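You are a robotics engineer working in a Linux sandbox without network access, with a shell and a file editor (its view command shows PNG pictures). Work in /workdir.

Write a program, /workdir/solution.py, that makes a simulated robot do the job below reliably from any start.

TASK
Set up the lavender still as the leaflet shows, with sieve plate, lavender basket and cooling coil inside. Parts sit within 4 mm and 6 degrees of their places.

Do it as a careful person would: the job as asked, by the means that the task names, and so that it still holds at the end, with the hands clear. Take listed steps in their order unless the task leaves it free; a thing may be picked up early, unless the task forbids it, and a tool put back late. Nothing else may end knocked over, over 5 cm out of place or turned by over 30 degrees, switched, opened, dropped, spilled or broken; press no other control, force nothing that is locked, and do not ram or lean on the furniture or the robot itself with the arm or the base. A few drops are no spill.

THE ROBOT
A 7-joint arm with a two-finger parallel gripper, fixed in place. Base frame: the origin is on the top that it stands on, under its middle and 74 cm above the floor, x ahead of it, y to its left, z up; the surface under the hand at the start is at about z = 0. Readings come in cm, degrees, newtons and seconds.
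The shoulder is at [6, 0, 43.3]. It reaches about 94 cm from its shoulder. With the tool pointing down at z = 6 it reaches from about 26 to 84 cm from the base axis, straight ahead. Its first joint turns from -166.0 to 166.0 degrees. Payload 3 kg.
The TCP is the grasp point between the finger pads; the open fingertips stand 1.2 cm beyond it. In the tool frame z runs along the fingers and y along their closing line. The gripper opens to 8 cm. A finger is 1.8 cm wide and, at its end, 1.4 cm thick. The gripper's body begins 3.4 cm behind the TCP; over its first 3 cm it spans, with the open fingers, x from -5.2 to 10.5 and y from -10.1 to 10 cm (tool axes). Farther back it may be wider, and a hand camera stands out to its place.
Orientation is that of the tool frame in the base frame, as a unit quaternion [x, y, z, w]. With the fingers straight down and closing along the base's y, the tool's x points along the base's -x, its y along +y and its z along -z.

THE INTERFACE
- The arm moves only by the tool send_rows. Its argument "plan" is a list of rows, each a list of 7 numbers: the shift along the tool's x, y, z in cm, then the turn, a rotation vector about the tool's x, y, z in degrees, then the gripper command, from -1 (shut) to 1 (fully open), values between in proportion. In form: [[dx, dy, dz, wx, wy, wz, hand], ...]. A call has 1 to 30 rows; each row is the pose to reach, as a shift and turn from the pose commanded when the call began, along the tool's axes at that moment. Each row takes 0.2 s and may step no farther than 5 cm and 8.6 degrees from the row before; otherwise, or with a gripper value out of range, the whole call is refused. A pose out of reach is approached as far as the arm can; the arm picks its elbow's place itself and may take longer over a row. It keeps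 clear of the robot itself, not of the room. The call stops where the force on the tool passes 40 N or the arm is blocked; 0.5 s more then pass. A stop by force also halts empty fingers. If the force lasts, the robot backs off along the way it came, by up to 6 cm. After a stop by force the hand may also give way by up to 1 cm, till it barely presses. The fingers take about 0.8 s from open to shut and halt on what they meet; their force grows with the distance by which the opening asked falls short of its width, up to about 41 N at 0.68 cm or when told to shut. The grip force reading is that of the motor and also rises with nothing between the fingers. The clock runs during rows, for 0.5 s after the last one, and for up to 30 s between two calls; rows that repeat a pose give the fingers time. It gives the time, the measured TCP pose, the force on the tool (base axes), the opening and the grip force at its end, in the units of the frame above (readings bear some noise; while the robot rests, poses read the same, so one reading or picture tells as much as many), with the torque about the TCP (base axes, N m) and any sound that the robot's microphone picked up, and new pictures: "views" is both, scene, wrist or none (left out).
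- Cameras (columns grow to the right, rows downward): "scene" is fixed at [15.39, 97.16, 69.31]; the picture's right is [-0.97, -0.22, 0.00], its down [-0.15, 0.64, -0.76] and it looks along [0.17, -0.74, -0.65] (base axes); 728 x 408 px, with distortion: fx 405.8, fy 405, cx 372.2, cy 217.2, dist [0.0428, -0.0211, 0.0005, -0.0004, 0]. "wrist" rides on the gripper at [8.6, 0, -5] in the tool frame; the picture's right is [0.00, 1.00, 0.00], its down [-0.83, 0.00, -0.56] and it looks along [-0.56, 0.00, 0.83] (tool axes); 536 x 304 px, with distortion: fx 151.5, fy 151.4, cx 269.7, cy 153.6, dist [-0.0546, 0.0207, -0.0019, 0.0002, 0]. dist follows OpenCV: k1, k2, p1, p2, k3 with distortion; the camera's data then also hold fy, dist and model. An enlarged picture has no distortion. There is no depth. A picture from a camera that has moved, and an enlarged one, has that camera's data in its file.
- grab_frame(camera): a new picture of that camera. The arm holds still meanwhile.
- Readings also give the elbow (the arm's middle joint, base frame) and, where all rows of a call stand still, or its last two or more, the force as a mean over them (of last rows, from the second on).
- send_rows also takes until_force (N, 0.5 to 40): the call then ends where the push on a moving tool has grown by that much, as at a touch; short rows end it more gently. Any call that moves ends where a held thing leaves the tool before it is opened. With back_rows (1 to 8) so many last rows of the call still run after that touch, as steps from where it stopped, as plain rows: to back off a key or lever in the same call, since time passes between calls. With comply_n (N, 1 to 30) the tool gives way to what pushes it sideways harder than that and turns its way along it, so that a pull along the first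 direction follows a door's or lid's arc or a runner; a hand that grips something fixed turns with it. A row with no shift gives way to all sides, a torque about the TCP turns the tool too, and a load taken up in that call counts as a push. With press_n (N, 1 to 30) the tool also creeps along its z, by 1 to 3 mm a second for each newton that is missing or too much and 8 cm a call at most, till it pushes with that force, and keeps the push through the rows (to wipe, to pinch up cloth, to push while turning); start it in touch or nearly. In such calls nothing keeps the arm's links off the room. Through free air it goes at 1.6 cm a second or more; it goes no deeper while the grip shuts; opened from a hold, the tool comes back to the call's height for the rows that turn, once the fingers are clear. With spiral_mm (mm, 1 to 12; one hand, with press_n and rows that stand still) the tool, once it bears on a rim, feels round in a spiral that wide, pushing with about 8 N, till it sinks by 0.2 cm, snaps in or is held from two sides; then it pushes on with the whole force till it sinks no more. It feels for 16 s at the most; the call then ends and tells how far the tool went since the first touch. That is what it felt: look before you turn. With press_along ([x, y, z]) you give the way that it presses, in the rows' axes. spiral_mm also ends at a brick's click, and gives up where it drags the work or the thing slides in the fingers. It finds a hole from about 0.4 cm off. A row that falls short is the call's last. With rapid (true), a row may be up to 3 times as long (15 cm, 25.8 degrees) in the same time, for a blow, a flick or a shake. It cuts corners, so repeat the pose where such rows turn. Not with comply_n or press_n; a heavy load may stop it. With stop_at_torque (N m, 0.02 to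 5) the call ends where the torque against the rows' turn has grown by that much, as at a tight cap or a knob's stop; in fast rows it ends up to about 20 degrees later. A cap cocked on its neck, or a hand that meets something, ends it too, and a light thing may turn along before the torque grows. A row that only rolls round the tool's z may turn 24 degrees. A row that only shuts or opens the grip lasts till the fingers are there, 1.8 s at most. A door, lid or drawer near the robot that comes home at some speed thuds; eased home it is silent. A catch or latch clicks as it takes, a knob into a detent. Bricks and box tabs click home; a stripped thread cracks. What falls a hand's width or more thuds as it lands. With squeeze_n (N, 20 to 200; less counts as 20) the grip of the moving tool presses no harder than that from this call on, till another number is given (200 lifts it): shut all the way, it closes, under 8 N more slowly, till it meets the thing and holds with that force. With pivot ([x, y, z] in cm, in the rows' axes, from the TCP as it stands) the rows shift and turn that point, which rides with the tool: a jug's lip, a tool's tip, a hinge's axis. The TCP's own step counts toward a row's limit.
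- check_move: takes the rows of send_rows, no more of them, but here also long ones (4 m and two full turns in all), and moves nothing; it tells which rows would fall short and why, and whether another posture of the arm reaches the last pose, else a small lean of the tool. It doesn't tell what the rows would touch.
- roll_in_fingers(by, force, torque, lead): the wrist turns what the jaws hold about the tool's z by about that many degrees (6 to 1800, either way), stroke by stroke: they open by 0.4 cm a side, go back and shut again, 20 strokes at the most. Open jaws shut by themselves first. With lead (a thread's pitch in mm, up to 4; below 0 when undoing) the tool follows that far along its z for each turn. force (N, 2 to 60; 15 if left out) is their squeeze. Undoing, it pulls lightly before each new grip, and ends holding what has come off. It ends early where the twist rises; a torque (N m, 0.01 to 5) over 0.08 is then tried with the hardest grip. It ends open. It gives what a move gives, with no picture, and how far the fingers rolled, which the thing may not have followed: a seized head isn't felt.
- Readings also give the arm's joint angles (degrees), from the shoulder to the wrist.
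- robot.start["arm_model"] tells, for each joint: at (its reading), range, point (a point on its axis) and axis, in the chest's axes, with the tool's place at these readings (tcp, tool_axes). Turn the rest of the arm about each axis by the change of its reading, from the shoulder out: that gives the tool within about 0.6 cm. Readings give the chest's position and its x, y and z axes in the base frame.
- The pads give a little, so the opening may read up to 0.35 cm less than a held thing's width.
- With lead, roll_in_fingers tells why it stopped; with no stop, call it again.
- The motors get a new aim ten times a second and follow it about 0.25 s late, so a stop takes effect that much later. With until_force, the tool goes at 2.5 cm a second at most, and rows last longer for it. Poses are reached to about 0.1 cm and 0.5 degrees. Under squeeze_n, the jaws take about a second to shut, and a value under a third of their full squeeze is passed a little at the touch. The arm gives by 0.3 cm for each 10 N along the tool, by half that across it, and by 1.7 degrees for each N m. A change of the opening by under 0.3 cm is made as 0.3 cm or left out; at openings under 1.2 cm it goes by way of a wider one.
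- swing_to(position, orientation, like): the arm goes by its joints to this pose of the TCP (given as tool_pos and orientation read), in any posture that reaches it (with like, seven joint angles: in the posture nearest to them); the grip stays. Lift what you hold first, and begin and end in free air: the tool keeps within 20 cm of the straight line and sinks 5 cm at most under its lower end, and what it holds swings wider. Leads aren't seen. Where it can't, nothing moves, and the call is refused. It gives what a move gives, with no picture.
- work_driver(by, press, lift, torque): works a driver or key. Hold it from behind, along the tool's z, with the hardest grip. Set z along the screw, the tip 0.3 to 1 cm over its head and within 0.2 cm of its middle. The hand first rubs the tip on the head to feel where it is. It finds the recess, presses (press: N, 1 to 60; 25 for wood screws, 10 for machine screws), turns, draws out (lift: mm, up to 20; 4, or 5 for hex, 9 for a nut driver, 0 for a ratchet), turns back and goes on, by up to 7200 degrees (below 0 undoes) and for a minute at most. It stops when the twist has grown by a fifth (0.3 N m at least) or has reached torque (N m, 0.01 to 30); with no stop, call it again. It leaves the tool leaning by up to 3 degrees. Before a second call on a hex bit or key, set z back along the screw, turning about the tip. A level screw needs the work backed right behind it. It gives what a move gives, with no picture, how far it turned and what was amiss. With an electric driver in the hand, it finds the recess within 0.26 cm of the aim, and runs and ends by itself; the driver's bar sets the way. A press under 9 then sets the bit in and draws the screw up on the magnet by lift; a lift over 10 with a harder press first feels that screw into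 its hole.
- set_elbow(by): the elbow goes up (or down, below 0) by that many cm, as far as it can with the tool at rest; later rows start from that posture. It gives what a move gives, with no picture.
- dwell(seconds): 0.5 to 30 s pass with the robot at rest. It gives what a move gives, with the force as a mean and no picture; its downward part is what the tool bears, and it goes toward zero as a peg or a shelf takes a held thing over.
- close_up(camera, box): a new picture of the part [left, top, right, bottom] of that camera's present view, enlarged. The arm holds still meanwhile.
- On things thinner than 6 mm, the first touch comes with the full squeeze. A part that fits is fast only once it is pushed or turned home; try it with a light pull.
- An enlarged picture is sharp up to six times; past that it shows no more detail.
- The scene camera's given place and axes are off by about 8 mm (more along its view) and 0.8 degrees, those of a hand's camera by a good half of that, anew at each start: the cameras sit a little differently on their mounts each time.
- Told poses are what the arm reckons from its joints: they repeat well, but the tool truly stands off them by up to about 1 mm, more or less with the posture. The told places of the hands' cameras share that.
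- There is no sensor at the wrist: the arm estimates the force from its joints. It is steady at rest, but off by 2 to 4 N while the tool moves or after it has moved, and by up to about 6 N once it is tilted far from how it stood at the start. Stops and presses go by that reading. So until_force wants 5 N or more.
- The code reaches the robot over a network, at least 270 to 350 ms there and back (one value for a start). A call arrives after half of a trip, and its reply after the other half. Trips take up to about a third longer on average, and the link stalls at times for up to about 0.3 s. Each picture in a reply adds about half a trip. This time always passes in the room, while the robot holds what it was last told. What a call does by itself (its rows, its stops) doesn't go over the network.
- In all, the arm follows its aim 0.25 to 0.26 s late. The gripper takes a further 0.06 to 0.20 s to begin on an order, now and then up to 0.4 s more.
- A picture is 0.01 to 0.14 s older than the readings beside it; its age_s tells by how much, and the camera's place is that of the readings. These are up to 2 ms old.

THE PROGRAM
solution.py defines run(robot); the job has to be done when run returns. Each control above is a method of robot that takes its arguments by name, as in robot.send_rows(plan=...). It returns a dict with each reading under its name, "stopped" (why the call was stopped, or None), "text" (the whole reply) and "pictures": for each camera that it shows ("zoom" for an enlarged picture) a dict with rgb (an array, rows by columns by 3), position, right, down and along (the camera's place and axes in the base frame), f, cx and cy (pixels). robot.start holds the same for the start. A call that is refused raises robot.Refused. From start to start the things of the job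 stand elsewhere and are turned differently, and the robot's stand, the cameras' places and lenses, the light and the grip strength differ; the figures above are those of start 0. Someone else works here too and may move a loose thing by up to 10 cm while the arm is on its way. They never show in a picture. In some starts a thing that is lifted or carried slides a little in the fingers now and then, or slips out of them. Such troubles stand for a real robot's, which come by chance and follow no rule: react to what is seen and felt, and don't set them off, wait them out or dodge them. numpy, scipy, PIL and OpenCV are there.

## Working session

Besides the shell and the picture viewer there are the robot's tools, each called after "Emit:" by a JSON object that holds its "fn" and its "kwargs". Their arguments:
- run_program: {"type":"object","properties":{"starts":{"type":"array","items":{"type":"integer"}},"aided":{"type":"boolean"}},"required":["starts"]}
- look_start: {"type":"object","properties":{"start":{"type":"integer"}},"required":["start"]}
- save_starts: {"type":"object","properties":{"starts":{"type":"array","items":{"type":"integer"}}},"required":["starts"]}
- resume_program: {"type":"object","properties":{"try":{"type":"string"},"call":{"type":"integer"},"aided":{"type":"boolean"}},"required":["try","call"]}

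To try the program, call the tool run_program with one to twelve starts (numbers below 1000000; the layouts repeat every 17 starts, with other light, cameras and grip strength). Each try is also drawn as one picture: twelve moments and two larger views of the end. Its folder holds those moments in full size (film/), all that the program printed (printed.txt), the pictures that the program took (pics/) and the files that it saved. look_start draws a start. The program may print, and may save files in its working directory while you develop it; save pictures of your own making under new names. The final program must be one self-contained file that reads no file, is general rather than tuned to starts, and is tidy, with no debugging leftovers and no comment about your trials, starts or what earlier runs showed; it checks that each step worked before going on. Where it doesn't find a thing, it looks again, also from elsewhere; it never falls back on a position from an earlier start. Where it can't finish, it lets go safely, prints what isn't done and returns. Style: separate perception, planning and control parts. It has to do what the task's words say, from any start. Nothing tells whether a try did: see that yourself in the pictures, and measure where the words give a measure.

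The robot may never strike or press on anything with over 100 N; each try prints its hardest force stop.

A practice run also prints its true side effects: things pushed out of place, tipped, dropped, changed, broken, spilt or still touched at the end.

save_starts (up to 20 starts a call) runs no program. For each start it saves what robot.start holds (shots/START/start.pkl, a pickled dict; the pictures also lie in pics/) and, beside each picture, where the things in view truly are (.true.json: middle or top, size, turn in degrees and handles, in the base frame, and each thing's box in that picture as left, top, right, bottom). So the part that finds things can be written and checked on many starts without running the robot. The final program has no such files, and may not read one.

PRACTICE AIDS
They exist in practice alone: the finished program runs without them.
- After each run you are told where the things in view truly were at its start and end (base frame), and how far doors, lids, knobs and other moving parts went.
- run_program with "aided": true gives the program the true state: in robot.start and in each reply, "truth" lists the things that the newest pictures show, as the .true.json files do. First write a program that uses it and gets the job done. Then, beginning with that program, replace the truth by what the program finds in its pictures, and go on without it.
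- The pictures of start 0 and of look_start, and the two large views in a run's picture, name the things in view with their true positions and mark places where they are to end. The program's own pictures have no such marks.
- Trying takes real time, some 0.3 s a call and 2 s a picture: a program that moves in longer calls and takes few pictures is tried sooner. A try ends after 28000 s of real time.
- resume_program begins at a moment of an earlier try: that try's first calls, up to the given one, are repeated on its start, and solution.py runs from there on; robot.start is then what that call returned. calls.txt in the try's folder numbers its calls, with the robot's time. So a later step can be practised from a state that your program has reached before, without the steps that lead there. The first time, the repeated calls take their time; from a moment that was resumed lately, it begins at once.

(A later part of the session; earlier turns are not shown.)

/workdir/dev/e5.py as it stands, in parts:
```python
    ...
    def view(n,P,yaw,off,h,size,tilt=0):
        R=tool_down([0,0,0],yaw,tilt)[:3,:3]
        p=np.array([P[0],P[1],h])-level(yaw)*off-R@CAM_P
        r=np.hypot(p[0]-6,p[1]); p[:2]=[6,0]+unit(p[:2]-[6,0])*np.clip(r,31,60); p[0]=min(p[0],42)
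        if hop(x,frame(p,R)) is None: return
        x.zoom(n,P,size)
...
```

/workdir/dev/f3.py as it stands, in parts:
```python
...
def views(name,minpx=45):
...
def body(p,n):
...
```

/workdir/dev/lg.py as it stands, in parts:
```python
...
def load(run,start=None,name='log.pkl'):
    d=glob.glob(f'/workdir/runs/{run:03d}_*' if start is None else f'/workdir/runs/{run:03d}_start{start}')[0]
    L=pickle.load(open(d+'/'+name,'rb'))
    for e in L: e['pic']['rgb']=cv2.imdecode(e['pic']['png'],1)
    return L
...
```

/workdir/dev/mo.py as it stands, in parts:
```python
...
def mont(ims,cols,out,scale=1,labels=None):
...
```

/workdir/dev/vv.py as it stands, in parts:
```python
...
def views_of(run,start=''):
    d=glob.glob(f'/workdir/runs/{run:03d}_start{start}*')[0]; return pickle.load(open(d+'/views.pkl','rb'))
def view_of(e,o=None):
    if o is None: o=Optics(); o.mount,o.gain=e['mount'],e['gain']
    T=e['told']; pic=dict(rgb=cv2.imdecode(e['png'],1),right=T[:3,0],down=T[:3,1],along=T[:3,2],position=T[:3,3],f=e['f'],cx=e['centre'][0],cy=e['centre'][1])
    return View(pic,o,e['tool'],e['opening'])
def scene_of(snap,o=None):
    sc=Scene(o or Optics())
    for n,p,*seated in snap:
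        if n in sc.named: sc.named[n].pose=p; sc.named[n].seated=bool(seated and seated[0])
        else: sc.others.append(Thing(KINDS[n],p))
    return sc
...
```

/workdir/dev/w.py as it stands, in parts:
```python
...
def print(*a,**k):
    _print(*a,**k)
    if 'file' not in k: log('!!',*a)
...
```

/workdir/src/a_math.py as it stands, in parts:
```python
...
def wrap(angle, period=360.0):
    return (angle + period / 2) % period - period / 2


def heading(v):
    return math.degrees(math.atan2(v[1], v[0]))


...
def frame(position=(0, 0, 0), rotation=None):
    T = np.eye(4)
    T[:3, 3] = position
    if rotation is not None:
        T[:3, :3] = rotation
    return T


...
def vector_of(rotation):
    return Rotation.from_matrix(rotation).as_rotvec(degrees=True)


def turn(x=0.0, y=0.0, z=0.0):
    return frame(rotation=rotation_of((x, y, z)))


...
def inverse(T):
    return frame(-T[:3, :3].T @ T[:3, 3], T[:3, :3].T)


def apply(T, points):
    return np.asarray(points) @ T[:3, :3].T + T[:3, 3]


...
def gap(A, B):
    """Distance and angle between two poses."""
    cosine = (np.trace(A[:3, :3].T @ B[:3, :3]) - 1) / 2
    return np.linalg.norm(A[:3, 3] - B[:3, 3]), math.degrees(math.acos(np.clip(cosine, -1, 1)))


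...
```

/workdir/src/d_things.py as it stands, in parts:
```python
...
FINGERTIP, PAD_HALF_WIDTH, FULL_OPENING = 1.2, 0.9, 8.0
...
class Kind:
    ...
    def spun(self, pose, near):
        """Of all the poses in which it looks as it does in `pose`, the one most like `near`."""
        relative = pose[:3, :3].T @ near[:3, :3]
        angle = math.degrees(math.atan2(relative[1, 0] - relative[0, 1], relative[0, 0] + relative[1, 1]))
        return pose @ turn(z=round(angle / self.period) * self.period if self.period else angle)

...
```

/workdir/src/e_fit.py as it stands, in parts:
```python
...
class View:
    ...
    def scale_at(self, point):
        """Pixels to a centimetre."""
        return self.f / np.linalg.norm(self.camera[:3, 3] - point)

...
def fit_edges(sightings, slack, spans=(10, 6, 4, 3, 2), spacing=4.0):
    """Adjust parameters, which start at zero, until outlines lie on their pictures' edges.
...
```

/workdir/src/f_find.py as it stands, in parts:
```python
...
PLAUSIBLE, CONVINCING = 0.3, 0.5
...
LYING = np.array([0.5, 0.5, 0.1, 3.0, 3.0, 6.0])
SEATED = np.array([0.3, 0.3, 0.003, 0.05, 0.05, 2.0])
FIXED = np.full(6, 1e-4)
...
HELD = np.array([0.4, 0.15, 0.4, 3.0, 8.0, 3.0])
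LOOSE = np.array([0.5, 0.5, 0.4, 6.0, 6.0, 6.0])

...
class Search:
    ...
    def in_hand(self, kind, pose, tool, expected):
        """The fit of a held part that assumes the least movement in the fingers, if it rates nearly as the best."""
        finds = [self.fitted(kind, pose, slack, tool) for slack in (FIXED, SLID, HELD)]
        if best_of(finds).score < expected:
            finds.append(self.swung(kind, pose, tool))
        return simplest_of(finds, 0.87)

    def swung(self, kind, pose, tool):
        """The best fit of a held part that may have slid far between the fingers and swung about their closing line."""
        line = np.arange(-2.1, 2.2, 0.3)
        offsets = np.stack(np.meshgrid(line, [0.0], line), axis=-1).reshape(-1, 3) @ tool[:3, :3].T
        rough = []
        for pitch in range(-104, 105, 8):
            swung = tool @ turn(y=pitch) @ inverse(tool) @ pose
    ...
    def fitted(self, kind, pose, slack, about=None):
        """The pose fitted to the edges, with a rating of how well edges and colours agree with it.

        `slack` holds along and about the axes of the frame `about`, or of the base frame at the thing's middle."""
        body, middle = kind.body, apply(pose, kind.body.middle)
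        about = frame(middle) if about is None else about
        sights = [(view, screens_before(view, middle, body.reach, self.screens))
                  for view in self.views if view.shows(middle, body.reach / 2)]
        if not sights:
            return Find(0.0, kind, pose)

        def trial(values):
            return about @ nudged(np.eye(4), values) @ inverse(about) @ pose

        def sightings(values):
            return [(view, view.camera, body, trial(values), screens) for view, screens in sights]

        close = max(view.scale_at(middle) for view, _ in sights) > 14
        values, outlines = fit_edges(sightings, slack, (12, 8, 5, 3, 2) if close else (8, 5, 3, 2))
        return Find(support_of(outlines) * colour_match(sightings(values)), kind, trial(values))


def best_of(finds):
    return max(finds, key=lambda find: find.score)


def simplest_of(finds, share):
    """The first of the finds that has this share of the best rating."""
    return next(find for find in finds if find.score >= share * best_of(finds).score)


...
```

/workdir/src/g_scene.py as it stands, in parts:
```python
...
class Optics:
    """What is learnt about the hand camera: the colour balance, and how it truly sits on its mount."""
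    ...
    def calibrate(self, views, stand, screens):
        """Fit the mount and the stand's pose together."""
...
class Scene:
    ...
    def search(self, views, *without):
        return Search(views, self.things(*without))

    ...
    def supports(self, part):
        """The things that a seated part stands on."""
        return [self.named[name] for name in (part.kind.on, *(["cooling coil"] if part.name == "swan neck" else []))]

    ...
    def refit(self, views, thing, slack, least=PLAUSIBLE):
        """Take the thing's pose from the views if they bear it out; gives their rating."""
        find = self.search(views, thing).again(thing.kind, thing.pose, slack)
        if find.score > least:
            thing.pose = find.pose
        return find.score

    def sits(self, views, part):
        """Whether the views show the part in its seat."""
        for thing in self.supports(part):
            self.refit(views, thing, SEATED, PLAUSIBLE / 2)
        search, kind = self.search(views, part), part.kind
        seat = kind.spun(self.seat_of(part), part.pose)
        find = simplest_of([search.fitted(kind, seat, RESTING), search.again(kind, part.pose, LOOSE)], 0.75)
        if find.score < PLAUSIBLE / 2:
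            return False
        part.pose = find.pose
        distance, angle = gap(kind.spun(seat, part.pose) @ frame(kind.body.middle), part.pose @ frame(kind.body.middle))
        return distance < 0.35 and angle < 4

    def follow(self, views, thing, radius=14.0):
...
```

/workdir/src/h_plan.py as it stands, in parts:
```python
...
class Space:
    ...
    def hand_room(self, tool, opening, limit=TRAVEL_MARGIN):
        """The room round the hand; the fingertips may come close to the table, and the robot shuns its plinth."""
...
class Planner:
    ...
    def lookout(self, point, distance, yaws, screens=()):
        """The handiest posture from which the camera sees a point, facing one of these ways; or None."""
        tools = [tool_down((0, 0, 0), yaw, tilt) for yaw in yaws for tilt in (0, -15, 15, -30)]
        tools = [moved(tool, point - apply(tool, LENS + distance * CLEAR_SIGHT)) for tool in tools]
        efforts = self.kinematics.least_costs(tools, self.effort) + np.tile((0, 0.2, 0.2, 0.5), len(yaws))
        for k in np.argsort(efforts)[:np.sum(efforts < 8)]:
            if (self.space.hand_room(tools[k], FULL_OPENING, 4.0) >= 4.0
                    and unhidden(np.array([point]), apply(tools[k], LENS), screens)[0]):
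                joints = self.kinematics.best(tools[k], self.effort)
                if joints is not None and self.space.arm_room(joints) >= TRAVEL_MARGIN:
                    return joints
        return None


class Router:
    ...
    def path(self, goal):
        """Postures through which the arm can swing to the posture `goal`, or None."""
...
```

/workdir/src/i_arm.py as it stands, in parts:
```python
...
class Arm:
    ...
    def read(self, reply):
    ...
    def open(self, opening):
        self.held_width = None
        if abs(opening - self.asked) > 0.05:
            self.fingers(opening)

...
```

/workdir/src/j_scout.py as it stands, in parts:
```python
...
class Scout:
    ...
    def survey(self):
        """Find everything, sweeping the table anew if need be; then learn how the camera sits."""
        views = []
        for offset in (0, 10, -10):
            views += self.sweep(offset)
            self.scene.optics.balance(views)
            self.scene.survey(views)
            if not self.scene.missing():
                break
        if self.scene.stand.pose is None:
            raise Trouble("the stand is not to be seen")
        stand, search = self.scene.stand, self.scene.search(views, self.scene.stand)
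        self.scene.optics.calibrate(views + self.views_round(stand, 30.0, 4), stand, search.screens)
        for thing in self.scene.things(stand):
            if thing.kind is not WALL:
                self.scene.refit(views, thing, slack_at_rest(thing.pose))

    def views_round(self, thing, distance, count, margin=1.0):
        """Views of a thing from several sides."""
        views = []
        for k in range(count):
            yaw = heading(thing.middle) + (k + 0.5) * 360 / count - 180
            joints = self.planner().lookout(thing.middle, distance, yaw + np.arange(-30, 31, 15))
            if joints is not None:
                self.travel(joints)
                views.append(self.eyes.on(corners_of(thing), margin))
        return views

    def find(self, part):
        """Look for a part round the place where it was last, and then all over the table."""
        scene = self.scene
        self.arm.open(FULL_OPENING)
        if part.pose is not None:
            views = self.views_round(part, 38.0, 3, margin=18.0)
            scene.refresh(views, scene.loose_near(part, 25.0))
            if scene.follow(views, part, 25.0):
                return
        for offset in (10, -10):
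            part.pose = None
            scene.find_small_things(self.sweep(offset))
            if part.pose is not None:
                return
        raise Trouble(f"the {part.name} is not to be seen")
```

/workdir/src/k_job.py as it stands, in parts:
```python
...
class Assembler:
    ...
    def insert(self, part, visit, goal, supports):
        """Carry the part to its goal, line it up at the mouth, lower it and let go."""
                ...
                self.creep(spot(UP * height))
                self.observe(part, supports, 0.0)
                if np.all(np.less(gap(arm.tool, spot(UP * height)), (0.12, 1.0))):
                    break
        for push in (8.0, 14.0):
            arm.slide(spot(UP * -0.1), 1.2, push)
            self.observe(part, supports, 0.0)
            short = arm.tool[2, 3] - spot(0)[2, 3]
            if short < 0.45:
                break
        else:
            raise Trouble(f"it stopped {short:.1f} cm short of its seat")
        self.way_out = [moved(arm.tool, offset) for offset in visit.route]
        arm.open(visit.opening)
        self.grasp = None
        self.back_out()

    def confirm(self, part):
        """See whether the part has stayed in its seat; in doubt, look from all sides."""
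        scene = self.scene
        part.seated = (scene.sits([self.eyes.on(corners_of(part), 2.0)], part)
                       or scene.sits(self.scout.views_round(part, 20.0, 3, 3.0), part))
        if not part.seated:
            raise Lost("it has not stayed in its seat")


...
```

View /workdir/v/a.png

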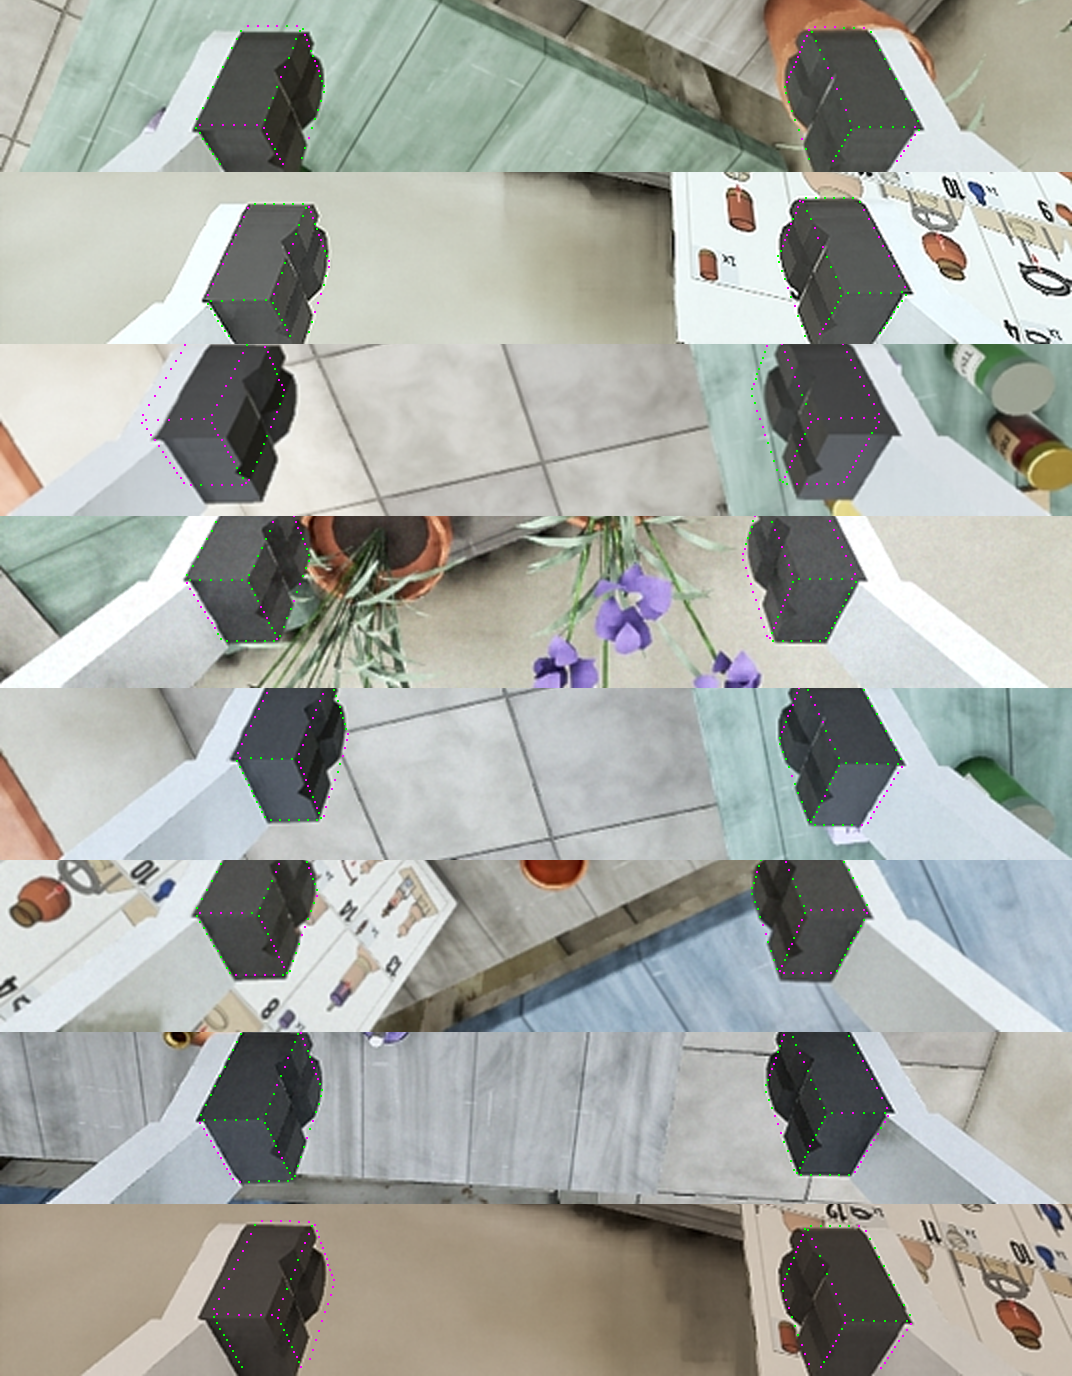

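```bash
cd /workdir/dev && cat > s4.py <<'E'
from vv import *
M0=pickle.load(open('mounts.pkl','rb'))
for r,s in [(18,4),(19,4),(19,7),(20,7)]:
    V=views_of(r,s); first=next(e['n'] for e in V if e['f']<200); 
    o=Optics(); o.gain=V[-1]['gain']; sc=scene_of(next(e for e in V if e['n']==first)['before'],o)
    vs=[view_of(e,o) for e in V if e['n']<first]
    for k in range(2):
        sup=o.calibrate(vs,sc.stand,sc.search(vs,sc.stand).screens); d=inverse(M0[(19,s)])@o.mount
        print(r,s,len(vs),'%.2f'%sup,d[:3,3],vector_of(d[:3,:3]),'tool frame',(inverse(vs[0].tool)@vs[0].told)[:3,:3]@d[:3,3])
E
OMP_NUM_THREADS=1 timeout 570 python3 s4.py
```

```text
18 4 21 0.85 [-0.01  0.08 -0.04] [0.08 0.01 0.01] tool frame [-0.04 -0.02 -0.08]
18 4 21 0.84 [-0.01  0.08 -0.04] [0.08 0.01 0.01] tool frame [-0.04 -0.01 -0.08]
19 4 21 0.84 [-0.02  0.09 -0.04] [0.09 0.01 0.03] tool frame [-0.05 -0.02 -0.09]
19 4 21 0.84 [-0.02  0.1  -0.04] [0.1  0.01 0.03] tool frame [-0.06 -0.02 -0.09]
19 7 21 0.87 [0.04 0.05 0.04] [ 0.11 -0.07  0.03] tool frame [-0.06  0.04  0.  ]
19 7 21 0.87 [0.04 0.05 0.04] [ 0.11 -0.07  0.03] tool frame [-0.06  0.04  0.  ]
20 7 17 0.85 [0.27 0.14 0.08] [ 0.22 -0.12 -0.21] tool frame [-0.16  0.27 -0.01]
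20 7 17 0.85 [0.29 0.13 0.09] [ 0.23 -0.15 -0.22] tool frame [-0.16  0.29 -0.  ]
```

```bash
cd /workdir && ls -l --time-style=full-iso runs/020_start4/state_spirit_burner.pkl runs/020_start4/views.pkl runs/020_start7/state_spirit_burner.pkl runs/020_start7/views.pkl runs/020_start4/film.png runs/020_start7/film.png| cut -c30-; head -5 runs/020_start4/calls.txt | cut -c1-200; awk '{print $2}' runs/020_start4/calls.txt | sort | uniq -c | sort -rn | head; du -sh runs/020*
```

```text
9587 1970-01-01 00:00:00.000000000 +0000 runs/020_start4/film.png
9140 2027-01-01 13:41:19.731877089 +0000 runs/020_start4/state_spirit_burner.pkl
5258 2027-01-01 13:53:34.729612447 +0000 runs/020_start4/views.pkl
1759 1970-01-01 00:00:00.000000000 +0000 runs/020_start7/film.png
9144 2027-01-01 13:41:03.676382194 +0000 runs/020_start7/state_spirit_burner.pkl
4402 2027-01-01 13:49:43.117601374 +0000 runs/020_start7/views.pkl
1 2.3 s send_rows
2 4.8 s swing_to
3 6.8 s swing_to
4 7.1 s close_up
5 7.5 s close_up
      1 99.5
      1 97.3
      1 96.9
      1 95.9
      1 95.3
      1 95.0
      1 917.8
      1 917.5
      1 915.5
      1 915.2
110M	runs/020_start4
82M	runs/020_start7
```

```bash
cd /workdir
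python3 - <<'E'
def edit(p,*pairs):
    s=open(p).read()
    for a,b in pairs:
        assert s.count(a)==1,(p,a,s.count(a))
        s=s.replace(a,b)
    open(p,'w').write(s)
edit('src/h_plan.py',("self.space.hand_room(tools[k], FULL_OPENING, 4.0) >= 4.0","self.space.hand_room(tools[k], FULL_OPENING, 2.8) >= 2.8"))
edit('src/j_scout.py',("views + self.views_round(stand, 30.0, 4)","views + self.views_round(stand, (30, 20, 30, 20))"),
("def views_round(self, thing, distance, count, margin=1.0):\n        \"\"\"Views of a thing from several sides.\"\"\"\n        views = []\n        for k in range(count):\n            yaw = heading(thing.middle) + (k + 0.5) * 360 / count - 180",
 "def views_round(self, thing, distances, margin=1.0):\n        \"\"\"Views of a thing from as many sides as there are distances.\"\"\"\n        views = []\n        for k, distance in enumerate(distances):\n            yaw = heading(thing.middle) + (k + 0.5) * 360 / len(distances) - 180"),
("self.views_round(part, 38.0, 3, margin=18.0)","self.views_round(part, (38, 38, 38), 18.0)"))
edit('src/k_job.py',("views_round(part, 20.0, 3, 3.0)","views_round(part, (20, 20, 20), 3.0)"),("if short < 0.45","if short < 0.35"))
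edit('src/f_find.py',("SEATED = np.array([0.3, 0.3,","SEATED = np.array([0.2, 0.2,"),
("""        close = max(view.scale_at(middle) for view, _ in sights) > 14
        values, outlines = fit_edges(sightings, slack, (12, 8, 5, 3, 2) if close else (8, 5, 3, 2))
""","""        reach = 1.3 * max(slack[:3]) * max(view.scale_at(middle) for view, _ in sights)
        values, outlines = fit_edges(sightings, slack, [span for span in (12, 8, 5) if span < reach + 3] + [3, 2])
"""),
("""            finds.append(self.swung(kind, pose, tool))
        return simplest_of(finds, 0.87)
""","""            finds.append(self.swung(kind, pose, tool))
        find = simplest_of(finds, 0.87)
        return self.respun(find) if kind.period == 120 else find

    def respun(self, find):
        \"\"\"A ring turned about its own axis till its lugs fit.\"\"\"
        rough = best_of([self.fitted(find.kind, find.pose @ turn(z=a), FIXED) for a in sorted(range(-21, 22, 3), key=abs)])
        return self.fitted(find.kind, rough.pose, SPUN, rough.pose)
"""),
("LOOSE = np","SPUN = np.array([0.01, 0.01, 0.01, 0.01, 0.01, 3.0])\nLOOSE = np"))
edit('src/g_scene.py',("""        for thing in self.supports(part):
            self.refit(views, thing, SEATED, PLAUSIBLE / 2)
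        search, kind""","""        search, kind"""),
("""        distance, angle = gap(kind.spun(seat, part.pose) @ frame(kind.body.middle), part.pose @ frame(kind.body.middle))
        return distance < 0.35 and angle < 4
""","""        off = part.middle - apply(seat, kind.body.middle)
        return abs(off[2]) < 0.3 and math.hypot(*off[:2]) < 0.6 and gap(kind.spun(seat, part.pose), part.pose)[1] < 4
"""))
E
cat > /workdir/dev/ed.py <<'E'
def edit(p,*pairs):
    p='/workdir/src/'+p if '/' not in p else p
    s=open(p).read()
    for a,b in pairs:
        assert s.count(a)==1,(p,a,s.count(a))
        s=s.replace(a,b)
    open(p,'w').write(s)
E
cd dev && cat > /tmp/a.py <<'E'
import sys; sys.path.insert(0,'/workdir/dev')
from vv import *
M=pickle.load(open('/workdir/dev/mounts.pkl','rb'))
V=views_of(20,4); o=Optics(); o.mount,o.gain=M[20,4],V[-1]['gain']
for e in V:
    if e['n'] in (150,154,161,516,519,526,531):
        v=view_of(e,o); sc=scene_of(e['after']); t=sc.named[e['held']]; t0=time.time()
        f=sc.search([v],t).in_hand(t.kind,t.pose,v.tool,0.4); tr=next(x for x in e['truth'] if x['name']==t.name)
        print(e['n'],'%.2f'%f.score,f.pose[:3,3],tr['foot_top_z'],wrap(heading(f.pose[:3,0])-tr['yaw'],120),'%.1fs'%(time.time()-t0))
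E
OMP_NUM_THREADS=1 python3 /tmp/a.py; cd ..; ./build.sh dev/w.py
```

```text
150 0.55 [25.09 13.09 13.02] [13.0, 14.0] -0.4404028252050125 0.5s
154 0.63 [48.   -7.08 13.37] [13.4, 14.4] -0.48012828176011624 0.6s
161 0.62 [48.01 -7.    9.81] [9.7, 10.9] -0.1345379233000159 0.5s
516 0.59 [ 16.2  -26.81  13.11] [13.1, 14.2] -0.3309630210159469 0.4s
519 0.63 [32.47 -4.07 17.04] [17.0, 18.1] -0.2825848834445992 0.5s
526 0.60 [32.22 -4.07 13.58] [13.6, 14.7] 0.04849722161040404 0.5s
531 0.63 [32.23 -4.07 13.38] [13.4, 14.4] -0.33614630096326437 0.5s
2090 solution.py
```

Emit:
{"fn": "run_program", "kwargs": {"starts": [4,7,0,10], "aided": true}}

```text
start 4: the program ran to its end; ended at 767 s after 520 calls; force stops 0; side effects: none; picture: runs/021_start4/film.png
truly, at the start (base frame, cm): still stand middle [41.0, -5.7, 6.7], turned 169.0 degrees; spirit burner middle [16.1, 31.6, 2.3], turned -142.0 degrees; large ring middle [23.4, 18.0, 0.5], turned -87.0 degrees; boiler middle [41.6, 19.3, 3.9], turned -75.0 degrees; sieve plate middle [21.3, 53.4, 1.2], turned 36.0 degrees; short column middle [40.2, 36.1, 3.8], turned 30.0 degrees; lavender basket middle [26.3, 30.5, 3.6], turned -95.0 degrees; onion dome middle [37.6, 53.2, 3.5], turned 164.0 degrees; funnel middle [26.2, -40.6, 1.8], turned 127.0 degrees; small ring middle [16.5, -26.8, 0.5], turned -55.0 degrees; tall cooler middle [31.2, -50.1, 5.0], turned 36.0 degrees; cooling coil middle [35.0, -25.0, 7.0], turned -90.0 degrees; swan neck middle [42.0, -32.0, 5.7], turned -90.0 degrees; thermometer middle [47.0, -30.2, 1.4], turned -88.0 degrees; leaflet middle [61.3, 31.6, 13.3], turned -90.0 degrees; oil phial middle [66.5, -2.0, 4.0], turned -84.0 degrees
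truly, at the end (base frame, cm): still stand middle [41.0, -5.7, 6.7], turned 169.0 degrees; spirit burner middle [47.8, -7.1, 4.5], turned 95.0 degrees; large ring middle [47.7, -7.7, 8.5], turned 169.0 degrees; boiler middle [47.9, -7.0, 12.0], turned -115.0 degrees; short column middle [47.9, -7.0, 18.6], turned -31.0 degrees; onion dome middle [47.9, -7.0, 24.8], turned 94.0 degrees; blue flask middle [32.2, -4.0, 4.8], turned -1.0 degrees; funnel middle [32.3, -4.0, 7.8], turned -123.0 degrees; small ring middle [32.0, -4.6, 12.5], turned 169.0 degrees; tall cooler middle [32.1, -3.9, 17.1], turned -74.0 degrees; cooling coil middle [32.1, -4.0, 17.5], turned -64.0 degrees; swan neck middle [40.0, -5.5, 28.2], turned 169.0 degrees; thermometer middle [47.9, -7.0, 33.1], turned -59.0 degrees; oil phial middle [64.5, -14.0, 4.0], turned -70.0 degrees; oil phial middle [66.5, -2.0, 4.0], turned -84.0 degrees; oil phial middle [67.5, -7.5, 4.0], turned -104.0 degrees
Not done: []

start 7: the program ran to its end; ended at 1094 s after 754 calls; force stops 0; side effects: still cooler on the floor; picture: runs/021_start7/film.png
truly, at the start (base frame, cm): still stand middle [28.9, -14.6, 6.7], turned -134.0 degrees; spirit burner middle [64.3, 8.6, 2.3], turned -145.0 degrees; large ring middle [46.8, 4.4, 0.5], turned -138.0 degrees; boiler middle [58.1, -3.1, 3.9], turned -137.0 degrees; sieve plate middle [31.9, 18.9, 1.2], turned 172.0 degrees; short column middle [57.6, 14.3, 3.8], turned 116.0 degrees; lavender basket middle [26.6, 6.7, 3.6], turned 35.0 degrees; onion dome middle [45.5, 30.3, 3.5], turned 149.0 degrees; funnel middle [33.7, -39.5, 1.8], turned -178.0 degrees; small ring middle [7.1, -31.0, 0.5], turned -170.0 degrees; tall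 cooler middle [-8.8, -29.2, 5.0], turned -113.0 degrees; cooling coil middle [41.1, -37.0, 2.2], turned 129.0 degrees; swan neck middle [17.3, -50.5, 5.7], turned -121.0 degrees; thermometer middle [-16.1, -41.5, 1.4], turned -38.0 degrees; leaflet middle [72.2, -13.5, 13.3], turned -133.0 degrees; oil phial middle [52.7, -41.4, 4.0], turned -129.0 degrees
truly, at the end (base frame, cm): still stand middle [28.9, -14.6, 6.7], turned -134.0 degrees; spirit burner middle [33.8, -9.7, 4.5], turned 171.0 degrees; large ring middle [33.1, -9.8, 8.5], turned 106.0 degrees; boiler middle [33.8, -9.6, 12.0], turned -121.0 degrees; short column middle [33.8, -9.6, 18.6], turned 92.0 degrees; onion dome middle [33.8, -9.7, 24.8], turned 96.0 degrees; blue flask middle [22.6, -21.1, 4.8], turned -102.0 degrees; funnel middle [22.6, -21.0, 7.8], turned 167.0 degrees; small ring middle [23.1, -21.6, 12.5], turned -134.0 degrees; cooling coil middle [41.1, -37.0, 2.2], turned 129.0 degrees; swan neck middle [17.5, -50.7, 5.7], turned -122.0 degrees; thermometer middle [-16.1, -41.5, 1.4], turned -38.0 degrees
large ring: it is not under the hand
tall cooler: the part has left the fingers
tall cooler: the tall cooler is not to be seen
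tall cooler: the tall cooler is not to be seen
tall cooler: the tall cooler is not to be seen
tall cooler: the tall cooler is not to be seen
tall cooler: the tall cooler is not to be seen
tall cooler: the tall cooler is not to be seen
Stopped: the tall cooler could not be seated
Not done: ['tall cooler', 'cooling coil', 'swan neck', 'thermometer']

start 0: the program ran to its end; ended at 1037 s after 701 calls; force stops 0; side effects: still neck is still touched; picture: runs/021_start0/film.png
truly, at the start (base frame, cm): still stand middle [27.9, 8.0, 6.7], turned -90.0 degrees; spirit burner middle [-1.6, 23.7, 2.3], turned -3.0 degrees; large ring middle [20.7, 41.6, 0.5], turned -174.0 degrees; boiler middle [42.7, 33.8, 3.9], turned -86.0 degrees; sieve plate middle [5.4, 42.4, 1.2], turned -5.0 degrees; short column middle [44.2, 43.8, 3.8], turned -85.0 degrees; lavender basket middle [35.8, 50.3, 3.6], turned 66.0 degrees; onion dome middle [14.1, 60.2, 3.5], turned 1.0 degrees; blue flask middle [33.5, -42.3, 2.6], turned 170.0 degrees; funnel middle [42.6, 2.4, 1.8], turned -73.0 degrees; small ring middle [22.7, -19.1, 0.5], turned -57.0 degrees; tall cooler middle [19.5, -31.3, 5.0], turned -117.0 degrees; cooling coil middle [51.7, -10.7, 2.3], turned 77.0 degrees; swan neck middle [42.0, -22.0, 5.7], turned -90.0 degrees; thermometer middle [47.5, -24.9, 1.4], turned -130.0 degrees; oil phial middle [64.5, -4.0, 4.0], turned -70.0 degrees
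truly, at the end (base frame, cm): still stand middle [27.9, 8.0, 6.7], turned -90.0 degrees; spirit burner middle [27.8, 15.1, 4.5], turned -153.0 degrees; large ring middle [28.6, 15.0, 8.5], turned -90.0 degrees; boiler middle [28.1, 15.0, 12.0], turned -156.0 degrees; short column middle [28.1, 15.1, 18.6], turned -95.0 degrees; onion dome middle [28.1, 15.1, 24.8], turned -49.0 degrees; small ring middle [28.6, -1.0, 12.5], turned -90.0 degrees; tall cooler middle [28.0, -1.0, 17.1], turned -95.0 degrees; cooling coil middle [28.0, -1.1, 19.8], turned -67.0 degrees; swan neck middle [29.3, 5.7, 29.9], turned -82.0 degrees; thermometer middle [47.5, -24.9, 1.4], turned -130.0 degrees; parts board middle [38.5, -22.0, 2.9], turned -90.0 degrees
cooling coil: the hand's way is blocked
cooling coil: the hand's way is blocked
cooling coil: the hand's way is blocked
cooling coil: it has moved in the fingers
cooling coil: it has moved in the fingers
swan neck: the hand's way is blocked
swan neck: the hand's way is blocked
swan neck: the hand's way is blocked
swan neck: it stopped 0.6 cm short of its seat
swan neck: the hand's way is blocked
swan neck: it stopped 2.0 cm short of its seat
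swan neck: it stopped 2.2 cm short of its seat
Stopped: the swan neck could not be seated
Not done: ['swan neck', 'thermometer']

start 10: the program ran to its end; ended at 278 s after 131 calls; force stops 0; side effects: none; picture: runs/021_start10/film.png
truly, at the start (base frame, cm): still stand middle [35.0, 7.9, 6.7], turned -174.0 degrees; spirit burner middle [42.2, 58.5, 2.3], turned -177.0 degrees; large ring middle [27.7, 37.3, 0.5], turned -93.0 degrees; boiler middle [43.2, 35.6, 3.9], turned -72.0 degrees; sieve plate middle [11.1, 29.9, 1.2], turned 82.0 degrees; short column middle [39.7, 49.0, 3.8], turned 30.0 degrees; lavender basket middle [24.0, 52.4, 3.6], turned 125.0 degrees; onion dome middle [30.6, 24.6, 3.5], turned -117.0 degrees; blue flask middle [20.1, -12.5, 2.6], turned -66.0 degrees; funnel middle [33.0, -39.4, 1.8], turned -149.0 degrees; small ring middle [30.0, -17.0, 0.5], turned -95.0 degrees; tall cooler middle [15.3, -28.4, 5.0], turned -75.0 degrees; cooling coil middle [42.8, -13.4, 7.0], turned -97.0 degrees; swan neck middle [48.9, -21.2, 5.7], turned -97.0 degrees; thermometer middle [31.4, -30.4, 1.4], turned 70.0 degrees; leaflet middle [60.9, 43.0, 13.3], turned -90.0 degrees
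truly, at the end (base frame, cm): still stand middle [35.0, 7.9, 6.7], turned -174.0 degrees; spirit burner middle [42.0, 8.7, 4.5], turned 117.0 degrees; large ring middle [27.7, 37.3, 0.5], turned -93.0 degrees; boiler middle [43.2, 35.6, 3.9], turned -72.0 degrees; sieve plate middle [11.1, 29.9, 1.2], turned 82.0 degrees; short column middle [39.7, 49.0, 3.8], turned 30.0 degrees; lavender basket middle [24.0, 52.4, 3.6], turned 125.0 degrees; onion dome middle [30.6, 24.6, 3.5], turned -117.0 degrees; blue flask middle [20.1, -12.5, 2.6], turned -66.0 degrees; funnel middle [33.0, -39.4, 1.8], turned -149.0 degrees; small ring middle [30.0, -17.0, 0.5], turned -95.0 degrees; tall cooler middle [15.3, -28.4, 5.0], turned -75.0 degrees; cooling coil middle [42.8, -13.4, 7.0], turned -97.0 degrees; swan neck middle [48.9, -21.2, 5.7], turned -97.0 degrees; thermometer middle [31.4, -30.4, 1.4], turned 70.0 degrees; oil phial middle [64.5, -4.0, 4.0], turned -70.0 degrees
spirit burner: the part has left the fingers
spirit burner: it is not where it was
spirit burner: it is not where it was
spirit burner: it is not where it was
spirit burner: it is not where it was
spirit burner: there is no way to take it
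spirit burner: there is no way to take it
Stopped: the spirit burner could not be seated
Not done: ['spirit burner', 'large ring', 'boiler', 'sieve plate', 'short column', 'lavender basket', 'onion dome', 'blue flask', 'funnel', 'small ring', 'tall cooler', 'cooling coil', 'swan neck', 'thermometer']
```

```bash
cd /workdir; awk '/===== spirit/,0' runs/021_start10/log.txt | head -24 | cut -c1-200; echo; awk '/===== tall/,0' runs/021_start7/log.txt | head -16 | cut -c1-200; sed -n '48,62p' runs/021_start10/calls.txt | tr '\n' ';'
```

```text
  42  117s ===== spirit burner
  42  119s  plan spirit burner c2.4(0.6 0.3) grasp [0.   0.   4.38] w 1.2 tilts 0 0 open 3.2 2.4 depth 0.0 0.7 1s
  46  123s     refit boiler s0.44 err[ 0.03  0.18 -0.  ] tilt 0.0/0
  46  123s     refit short column s0.41 err[ 0.12  0.15 -0.05] tilt 0.0/0
  47  124s     refit spirit burner s0.73 err[ 0.05  0.14 -0.05] tilt 0.0/0
  50  126s     refit spirit burner s0.69 err[ 0.07  0.14 -0.05] tilt 0.0/0
  58  135s   held [40, 57, 59] shift [ 0.04  0.05 -0.03] [-0.  0.  0.] err[ 0.02  0.08 -0.03] tilt 0.3/0  w1.11 F [ 0.8  0.2 -2.7]
  58  135s  insert spirit burner c0.7 [41.99  8.76  2.2 ] tilt 0 [  16.   18.   -1.  158.    4.    4. -145.]
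  62  141s     refit stand s0.47 err[0.09 0.15 0.  ] tilt 0.0/0 yaw-0.1
  62  141s   held [19, 62, 62, 47, 47] shift [ 0.24  0.14 -0.04] [-0.  0. -0.] err[ 0.02  0.18 -0.12] tilt 0.1/0 toseat [-0.22  0.22  5.64] 0.1 w1.11 F [0.5 0.  1.4]
  68  146s   stop send_rows stopped in row 5: the held thing left the tool; the commande [2.5, -0.8, 1.7] [42.22, 8.43, 7.98]
  68  146s !! spirit burner: the part has left the fingers
  70  148s  FIND spirit burner
  79  156s     refit onion dome s0.68 err[-0.01  0.09 -0.  ] tilt 0.0/0
  79  156s     refit cooling coil s0.61 err[0.02 0.17 0.  ] tilt 0.0/0
  79  157s     refit oil phial s0.54 err[ 1.96 12.11 -0.  ] tilt 0.0/0
  79  164s   FOLLOW spirit burner True [42.1   8.75  2.47] err[ 0.13  0.1  -2.09] tilt 3.1/0 7s
  79  164s  plan spirit burner c3.8(2.0 0.3) grasp [0.   0.   4.38] w 1.2 tilts 3 0 open 3.2 2.4 depth 0.0 0.7 1s
  83  170s     refit spirit burner s0.17 err[ 0.13  0.1  -2.09] tilt 3.1/0
  83  172s   FOLLOW spirit burner False [42.1   8.75  2.47] err[ 0.13  0.1  -2.09] tilt 3.1/0 2s
  83  172s !! spirit burner: it is not where it was
  83  172s  FIND spirit burner
  92  182s     refit onion dome s0.64 err[ 0.02  0.12 -0.  ] tilt 0.0/0
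  92  182s     refit cooling coil s0.61 err[0.01 0.16 0.  ] tilt 0.0/0

 390  502s ===== tall cooler
 390  505s  plan tall cooler c1.8(0.4 0.7) grasp [0.   0.   8.03] w 5.72 tilts 22 22 open 7.72 6.92 depth 0.0 0.9 3s
 395  510s     refit tall cooler s0.56 err[-0.01  0.02  0.  ] tilt 0.0/0
 398  512s     refit tall cooler s0.54 err[0.02 0.07 0.  ] tilt 0.0/0
 406  519s   held [33, 55, 61] shift [-0.11 -0.12  0.01] [ 0.  0. -0.] err[-0.13 -0.   -0.01] tilt 0.3/0  w5.80 F [ 1.8  0.7 -3.8]
 406  519s  insert tall cooler c0.8 [ 22.51 -21.04  12.11] tilt 22 [ -50.  -18.   -3.  164.   -0.   56. -178.]
 407  520s   stop swing_to the held thing left the tool; the commanded pose is now the  [2.1, 0.7, 0.3] [6.17, -30.88, 19.6]
 407  520s    heard: thud
 407  520s !! tall cooler: the part has left the fingers
 407  520s  FIND tall cooler
 409  523s    heard: thud
 417  531s     refit swan neck s0.74 err[-0.03 -0.05 -0.05] tilt 0.0/0 yaw-0.2
 417  531s     refit thermometer s0.73 err[ 0.07  0.   -0.  ] tilt 0.0/0
 417  531s     refit parts board s0.72 err[-0.05  0.04 -0.  ] tilt 0.0/0 yaw0.1
 417  535s   FOLLOW tall cooler False [  6.07 -30.99   5.03] err[341.26 145.42  76.13] tilt 0.7/90 3s
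 472  591s   posture off [ 6.2   0.19 -6.1  -0.25 -0.2   0.26  0.2 ]
48 99.9 s check_move;49 103.6 s send_rows;50 103.9 s close_up;51 104.4 s check_move;52 105.4 s send_rows;53 105.8 s check_move;54 108.0 s send_rows;55 109.5 s send_rows;56 111.9 s send_rows;57 115.6 s send_rows;58 116.0 s close_up;59 118.4 s swing_to;60 120.5 s swing_to;61 121.9 s swing_to;62 122.2 s close_up;
```

```bash
cd /workdir && awk '/===== cooling/,/===== swan/' runs/021_start0/log.txt | grep -v '   refit [^c]' | cut -c1-180
```

```text
 461  606s ===== cooling coil
 461  610s  plan cooling coil c7.5(0.4 0.8) grasp [0.   0.   8.78] w 3.9 tilts 4 11 open 5.9 5.1 depth 0.0 0.0 4s
 466  614s     refit cooling coil s0.51 err[-0.06 -0.02  0.01] tilt 85.9/86
 469  617s     refit cooling coil s0.47 err[-0.17  0.01 -0.  ] tilt 88.1/86
 477  628s   held [31, 39, 34, 34, 37, 43, 26] shift [0.06 0.06 0.07] [-0. -0. -0.] err[-0.08 -0.08  0.24] tilt 88.1/86  w4.14 F [-1.4 -0.4 -2.6]
 477  628s  PARK cooling coil c0.6 [49.88 10.47  1.73] tilt 4 [ 13.  31.  -8. 144.   3.   6.  93.]
 479  632s   held [33, 39, 40] shift [0.17 0.1  0.16] [ 0. -0. -0.] err[-0.05 -0.08  0.27] tilt 86.1/84  w4.14 F [-0.6 -0.9 -1.4]
 486  637s   held [37, 43, 45] shift [0.2  0.15 0.15] [ 0. -0. -0.] err[-0.13 -0.11  0.21] tilt 85.9/84  w4.14 F [-0.2 -1.9 -0.2]
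 487  639s   stop send_rows stopped in row 4: touch; t [-1.7, -2.0, 0.5] [50.02, 1.88, 2.38]
 488  639s   held [35, 44, 45] shift [0.12 0.1  0.1 ] [ 0. -0. -0.] err[-0.09  0.04  0.06] tilt 86.1/86  w4.14 F [-1.7 -2.   0.5]
 491  644s  plan cooling coil c4.8(1.5 1.2) grasp [ 0.    0.   13.86] w 2.15 tilts 26 60 open 4.15 3.3499999999999996 depth 0.0 11.6 2s
 497  650s     refit cooling coil s0.63 err[ 0.04 -0.05  0.13] tilt 86.4/86
 500  652s     refit cooling coil s0.79 err[-0.06 -0.04  0.05] tilt 86.2/86
 508  661s   held [26, 68, 70] shift [-0.08 -0.13  0.  ] [-0. -0. -0.] err[-0.11 -0.07  0.08] tilt 86.6/87  w2.11 F [ 2.  -3.1 -2.2]
 508  661s  insert cooling coil c1.4 [27.73 -1.16 10.51] tilt 60 [  3. -15.   1. 144.  -6. 110.  -6.]
 511  667s   held [16, 20, 30, 39, 15, 31, 14] shift [-0.23 -0.18 -0.26] [-2.1  2.3 -4.1] err[-0.19 -0.01  0.22] tilt 5.1/0 toseat [ 0.4  -0.82 15.69] 5.0 w2.11 F [-1.7 -1.1 -4.3]
 518  672s   held [41, 40, 38, 0, 0] shift [-0.23 -0.18 -0.26] [-2.1  2.3 -4.1] err[ 0.07 -0.25  0.13] tilt 0.3/5 toseat [-0.11 -0.01 12.32] 0.4 w2.11 F [-2.1 -2.2 -4.5]
 520  681s   stop send_rows stopped in row 22: touch;  [-0.2, -1.1, -2.8] [28.02, -1.32, 26.84]
 520  681s !! cooling coil: the hand's way is blocked
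 523  692s   held [41, 46, 42] shift [-0.23 -0.18 -0.26] [-2.1  2.3 -4.1] err[-0.   -0.3   0.12] tilt 0.1/5  w2.11 F [-2.9 -1.7 -4.4]
 523  692s  insert cooling coil c1.0 [27.73 -1.16 10.51] tilt 62 [ -1. -12.  -1. 142.  -1. 112.  -6.]
 525  695s   held [36, 39, 37, 27, 39, 26, 21] shift [-0.23 -0.18 -0.26] [-2.1  2.3 -4.1] err[-0.02 -0.31  0.08] tilt 0.2/4 toseat [-0.05  0.02 15.67] 0.1 w2.11 F [ 0.3 -2.1 -1.9]
 532  700s   held [27, 38, 37, 0, 2] shift [-0.23 -0.18 -0.22] [-2.1  2.3 -4.1] err[ 0.02 -0.27  0.13] tilt 0.2/4 toseat [-0.02 -0.05 12.32] 0.2 w2.11 F [-1.6 -2.6 -2.7]
 534  708s   stop send_rows stopped in row 23: touch;  [-1.4, -1.4, -4.3] [28.13, -1.38, 26.42]
 534  708s !! cooling coil: the hand's way is blocked
 537  716s   held [30, 35, 37, 35, 39, 33, 35] shift [-0.08 -0.26 -0.19] [-2.1  2.3 -4.1] err[-0.11 -0.13 -0.03] tilt 0.2/3  w2.11 F [-2.4 -1.6 -2. ]
 537  716s  insert cooling coil c0.7 [27.73 -1.16 10.51] tilt 62 [  5. -12.  -2. 143.  -6. 112. -10.]
 540  721s   held [24, 29, 28, 28, 26, 29, 27] shift [-0.07 -0.33 -0.28] [-2.7  1.7 -5.2] err[-0.18 -0.16 -0.02] tilt 1.6/3 toseat [-0.12 -0.3  15.55] 1.5 w2.11 F [-1.2 -2.9 -3.8]
 547  727s   held [19, 29, 29, 0, 5] shift [-0.   -0.38 -0.23] [-2.7  1.7 -5.2] err[-0.11 -0.14 -0.08] tilt 0.1/5 toseat [ 0.04  0.11 12.31] 0.2 w2.11 F [-1.5 -0.3 -3.4]
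 550  729s   held [30, 30, 29, 0, 2] shift [-0.   -0.38 -0.23] [-2.7  1.7 -5.2] err[-0.19 -0.21 -0.13] tilt 0.7/4 toseat [ 0.1  -0.12 12.26] 0.6 w2.11 F [-1.3 -1.  -4.4]
 552  740s   stop send_rows stopped in row 23: touch;  [-0.4, -4.7, -1.4] [27.98, -1.48, 26.46]
 552  740s !! cooling coil: the hand's way is blocked
 555  752s   held [40, 39, 37] shift [-0.   -0.38 -0.23] [-2.7  1.7 -5.2] err[-0.12 -0.22 -0.1 ] tilt 0.2/5  w2.11 F [-1.3 -3.4 -4.2]
 555  752s  insert cooling coil c0.6 [27.73 -1.16 10.51] tilt 62 [  7. -13.  -0. 144. -10. 111. -15.]
 558  757s   held [27, 27, 28, 28, 22, 26, 28] shift [ 2.26 -0.52 -0.55] [ -4.1 -13.8  -6.5] err[-1.55 -0.92 -2.08] tilt 15.6/4 toseat [-3.14 -1.65 13.87] 15.7 w2.11 F [-1.8 -1.5 -
 558  757s !! cooling coil: it has moved in the fingers
 559  758s   held [26, 32, 35, 35, 27, 25, 32] shift [ 2.41 -0.52 -0.58] [ -4.1 -13.8  -6.5] err[-1.54 -0.92 -2.23] tilt 15.6/4  w2.11 F [-1.8 -1.5 -4.3]
 559  758s  insert cooling coil c0.1 [27.73 -1.16 10.51] tilt 47 [  5. -28.  -2. 148.  -8. 106. -19.]
 561  761s   held [23, 28, 26, 39, 37, 25, 30] shift [ 2.13 -0.49 -2.01] [-3.3 12.1 -8. ] err[ 1.87  0.15 -2.42] tilt 25.6/17 toseat [ 5.62  1.56 16.46] 25.5 w2.11 F [-0.9 -2.7 -1.
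 561  761s !! cooling coil: it has moved in the fingers
 562  763s   held [45, 46, 45] shift [ 2.13 -0.49 -2.01] [-3.3 12.1 -8. ] err[ 1.87  0.15 -2.42] tilt 25.6/17  w2.11 F [-0.9 -2.7 -1.9]
 562  763s  insert cooling coil c0.2 [27.74 -1.02 10.51] tilt 72 [  8.  -8.   0. 138. -11. 122. -18.]
 564  766s   held [16, 37, 37, 35, 21, 23, 35] shift [ 2.17 -0.52 -2.12] [-3.3 12.1 -8. ] err[ 0.62 -0.2  -3.05] tilt 0.1/13 toseat [-0.22 -0.06 15.54] 0.1 w2.10 F [-2.4 -1.8 -3.8]
 571  772s   held [32, 37, 39, 41, 0] shift [ 2.14 -0.5  -2.12] [-3.3 12.1 -8. ] err[ 0.63 -0.17 -3.07] tilt 0.1/13 toseat [ 0.03  0.12 12.32] 0.1 w2.10 F [-1.  -2.2 -5.3]
 574  790s   held [36, 37, 41, 7, 0] shift [ 2.14 -0.5  -2.12] [-3.3 12.1 -8. ] err[ 0.23 -0.36 -2.97] tilt 0.2/10 toseat [ 0.04 -0.09  1.22] 0.1 w2.09 F [-2.4 -2.5 -4.7]
 576  807s   held [32, 38, 37, 1, 1] shift [ 2.1  -0.49 -2.13] [-3.3 12.1 -8. ] err[ 0.23 -0.47 -3.  ] tilt 0.2/10 toseat [ 0.04 -0.09 -0.11] 0.1 w2.09 F [-2.3 -2.6 -5.1]
 580  820s   sits [9, 24, 11] err[-0.05 -0.26 -2.57] tilt 3.7/9 rel [ 0.88  0.02 -0.19]
 580  820s ===== swan neck
```

```bash
cd /workdir/dev && sed -n '396,412p' ../runs/021_start7/calls.txt | tr '\n' ';'; echo; sed -n '62,71p' ../runs/021_start10/calls.txt | tr '\n' ';'; echo; grep -B3 -A3 "left the" ../runs/01[67]*/log.txt | cut -c1-220; cat > /tmp/a.py <<'E'
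import sys; sys.path.insert(0,'/workdir/dev')
from vv import *
V=views_of(21,7); E=[e for e in V if 398<=e['n']<=417]
for e in E: print(e['n'],e['opening'],e['tool'][:3,3],[(t['name'],t['centre'],t['tilt']) for t in e['truth'] if 'cooler' in t['name']])
mont([cv2.imdecode(e['png'],1)[:,:,::-1] for e in E[:4]],2,'/workdir/v/a.png',1,[e['n'] for e in E[:4]])
E
OMP_NUM_THREADS=1 python3 /tmp/a.py
```

```text
396 600.5 s send_rows;397 600.8 s close_up;398 601.4 s check_move;399 602.4 s send_rows;400 602.8 s check_move;401 604.8 s send_rows;402 606.8 s send_rows;403 608.9 s send_rows;404 611.0 s send_rows;405 611.3 s close_up;406 613.5 s swing_to;407 615.3 s send_rows;408 618.2 s swing_to;409 621.1 s swing_to;410 624.0 s swing_to;411 624.4 s close_up;412 626.6 s swing_to;
62 122.2 s close_up;63 123.0 s check_move;64 124.0 s send_rows;65 124.4 s check_move;66 126.2 s send_rows;67 126.6 s check_move;68 128.3 s send_rows;69 130.2 s send_rows;70 131.8 s send_rows;71 133.6 s send_rows;
../runs/016_start10/log.txt-  83  104s     refit onion dome s0.52 err[0.01 0.1  0.01] tilt 0.0/0
../runs/016_start10/log.txt-  84  104s     refit large ring s0.49 err[-0.86  0.66  0.02] tilt 0.0/0 yaw0.2
../runs/016_start10/log.txt-  87  107s     refit large ring s0.46 err[-0.87  0.74  0.11] tilt 0.1/0 yaw0.4
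../runs/016_start10/log.txt:  94  114s   stop send_rows stopped in row 8: the held thing left the tool; the commande [0.2, -1.5, 0.6] [22.56, 37.67, 8.03]
../runs/016_start10/log.txt:  94  114s !! large ring: the part has left the fingers
../runs/016_start10/log.txt-  94  114s  FIND large ring
../runs/016_start10/log.txt-  94  114s !! large ring: there is no free way for the arm
../runs/016_start10/log.txt-  94  114s  FIND large ring
--
../runs/017_start10/log.txt- 170  201s   held [54] shift [-0.22  0.06  0.41] [ 0.1 -0.7 -0. ] err[0.06 0.11 0.3 ] tilt 0.6/0  w1.07 F [-0.2 -0.8 -0.3]
../runs/017_start10/log.txt- 170  201s  PARK sieve plate c0.1 [12.67 38.99  0.  ] tilt 9 [  75.   29.    4.  147.    4.   13. -165.]
../runs/017_start10/log.txt- 172  203s   held [54] shift [-0.28  0.07  0.47] [ 0.4 -0.1 -0. ] err[0.06 0.12 0.29] tilt 0.5/1  w1.07 F [ 0.8 -0.2  1.7]
../runs/017_start10/log.txt: 176  206s   stop send_rows stopped in row 6: the held thing left the tool; the commande [-0.4, 0.2, 1.9] [12.64, 38.61, 5.6]
../runs/017_start10/log.txt: 176  206s !! sieve plate: the part has left the fingers
../runs/017_start10/log.txt- 177  207s  FIND sieve plate
../runs/017_start10/log.txt- 186  215s     refit lavender basket s0.57 err[ 0.02  0.16 -0.05] tilt 0.0/0
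../runs/017_start10/log.txt- 186  215s     refit onion dome s0.64 err[0.06 0.15 0.01] tilt 0.0/0
398 7.66 [ -8.75 -29.14  11.  ] [('tall cooler', [-8.8, -29.2, 5.0], 0)]
406 5.8 [ -8.79 -29.1   14.05] [('tall cooler', [-8.8, -29.1, 11.0], 0)]
412 7.97 [  4.7  -31.26  35.55] [('tall cooler', [-335.2, -176.4, -71.1], 90)]
414 7.97 [  5.56 -32.29  35.54] [('tall cooler', [-335.2, -176.4, -71.1], 90)]
417 7.97 [  0.18 -33.84  34.87] [('tall cooler', [-335.2, -176.4, -71.1], 90)]
```

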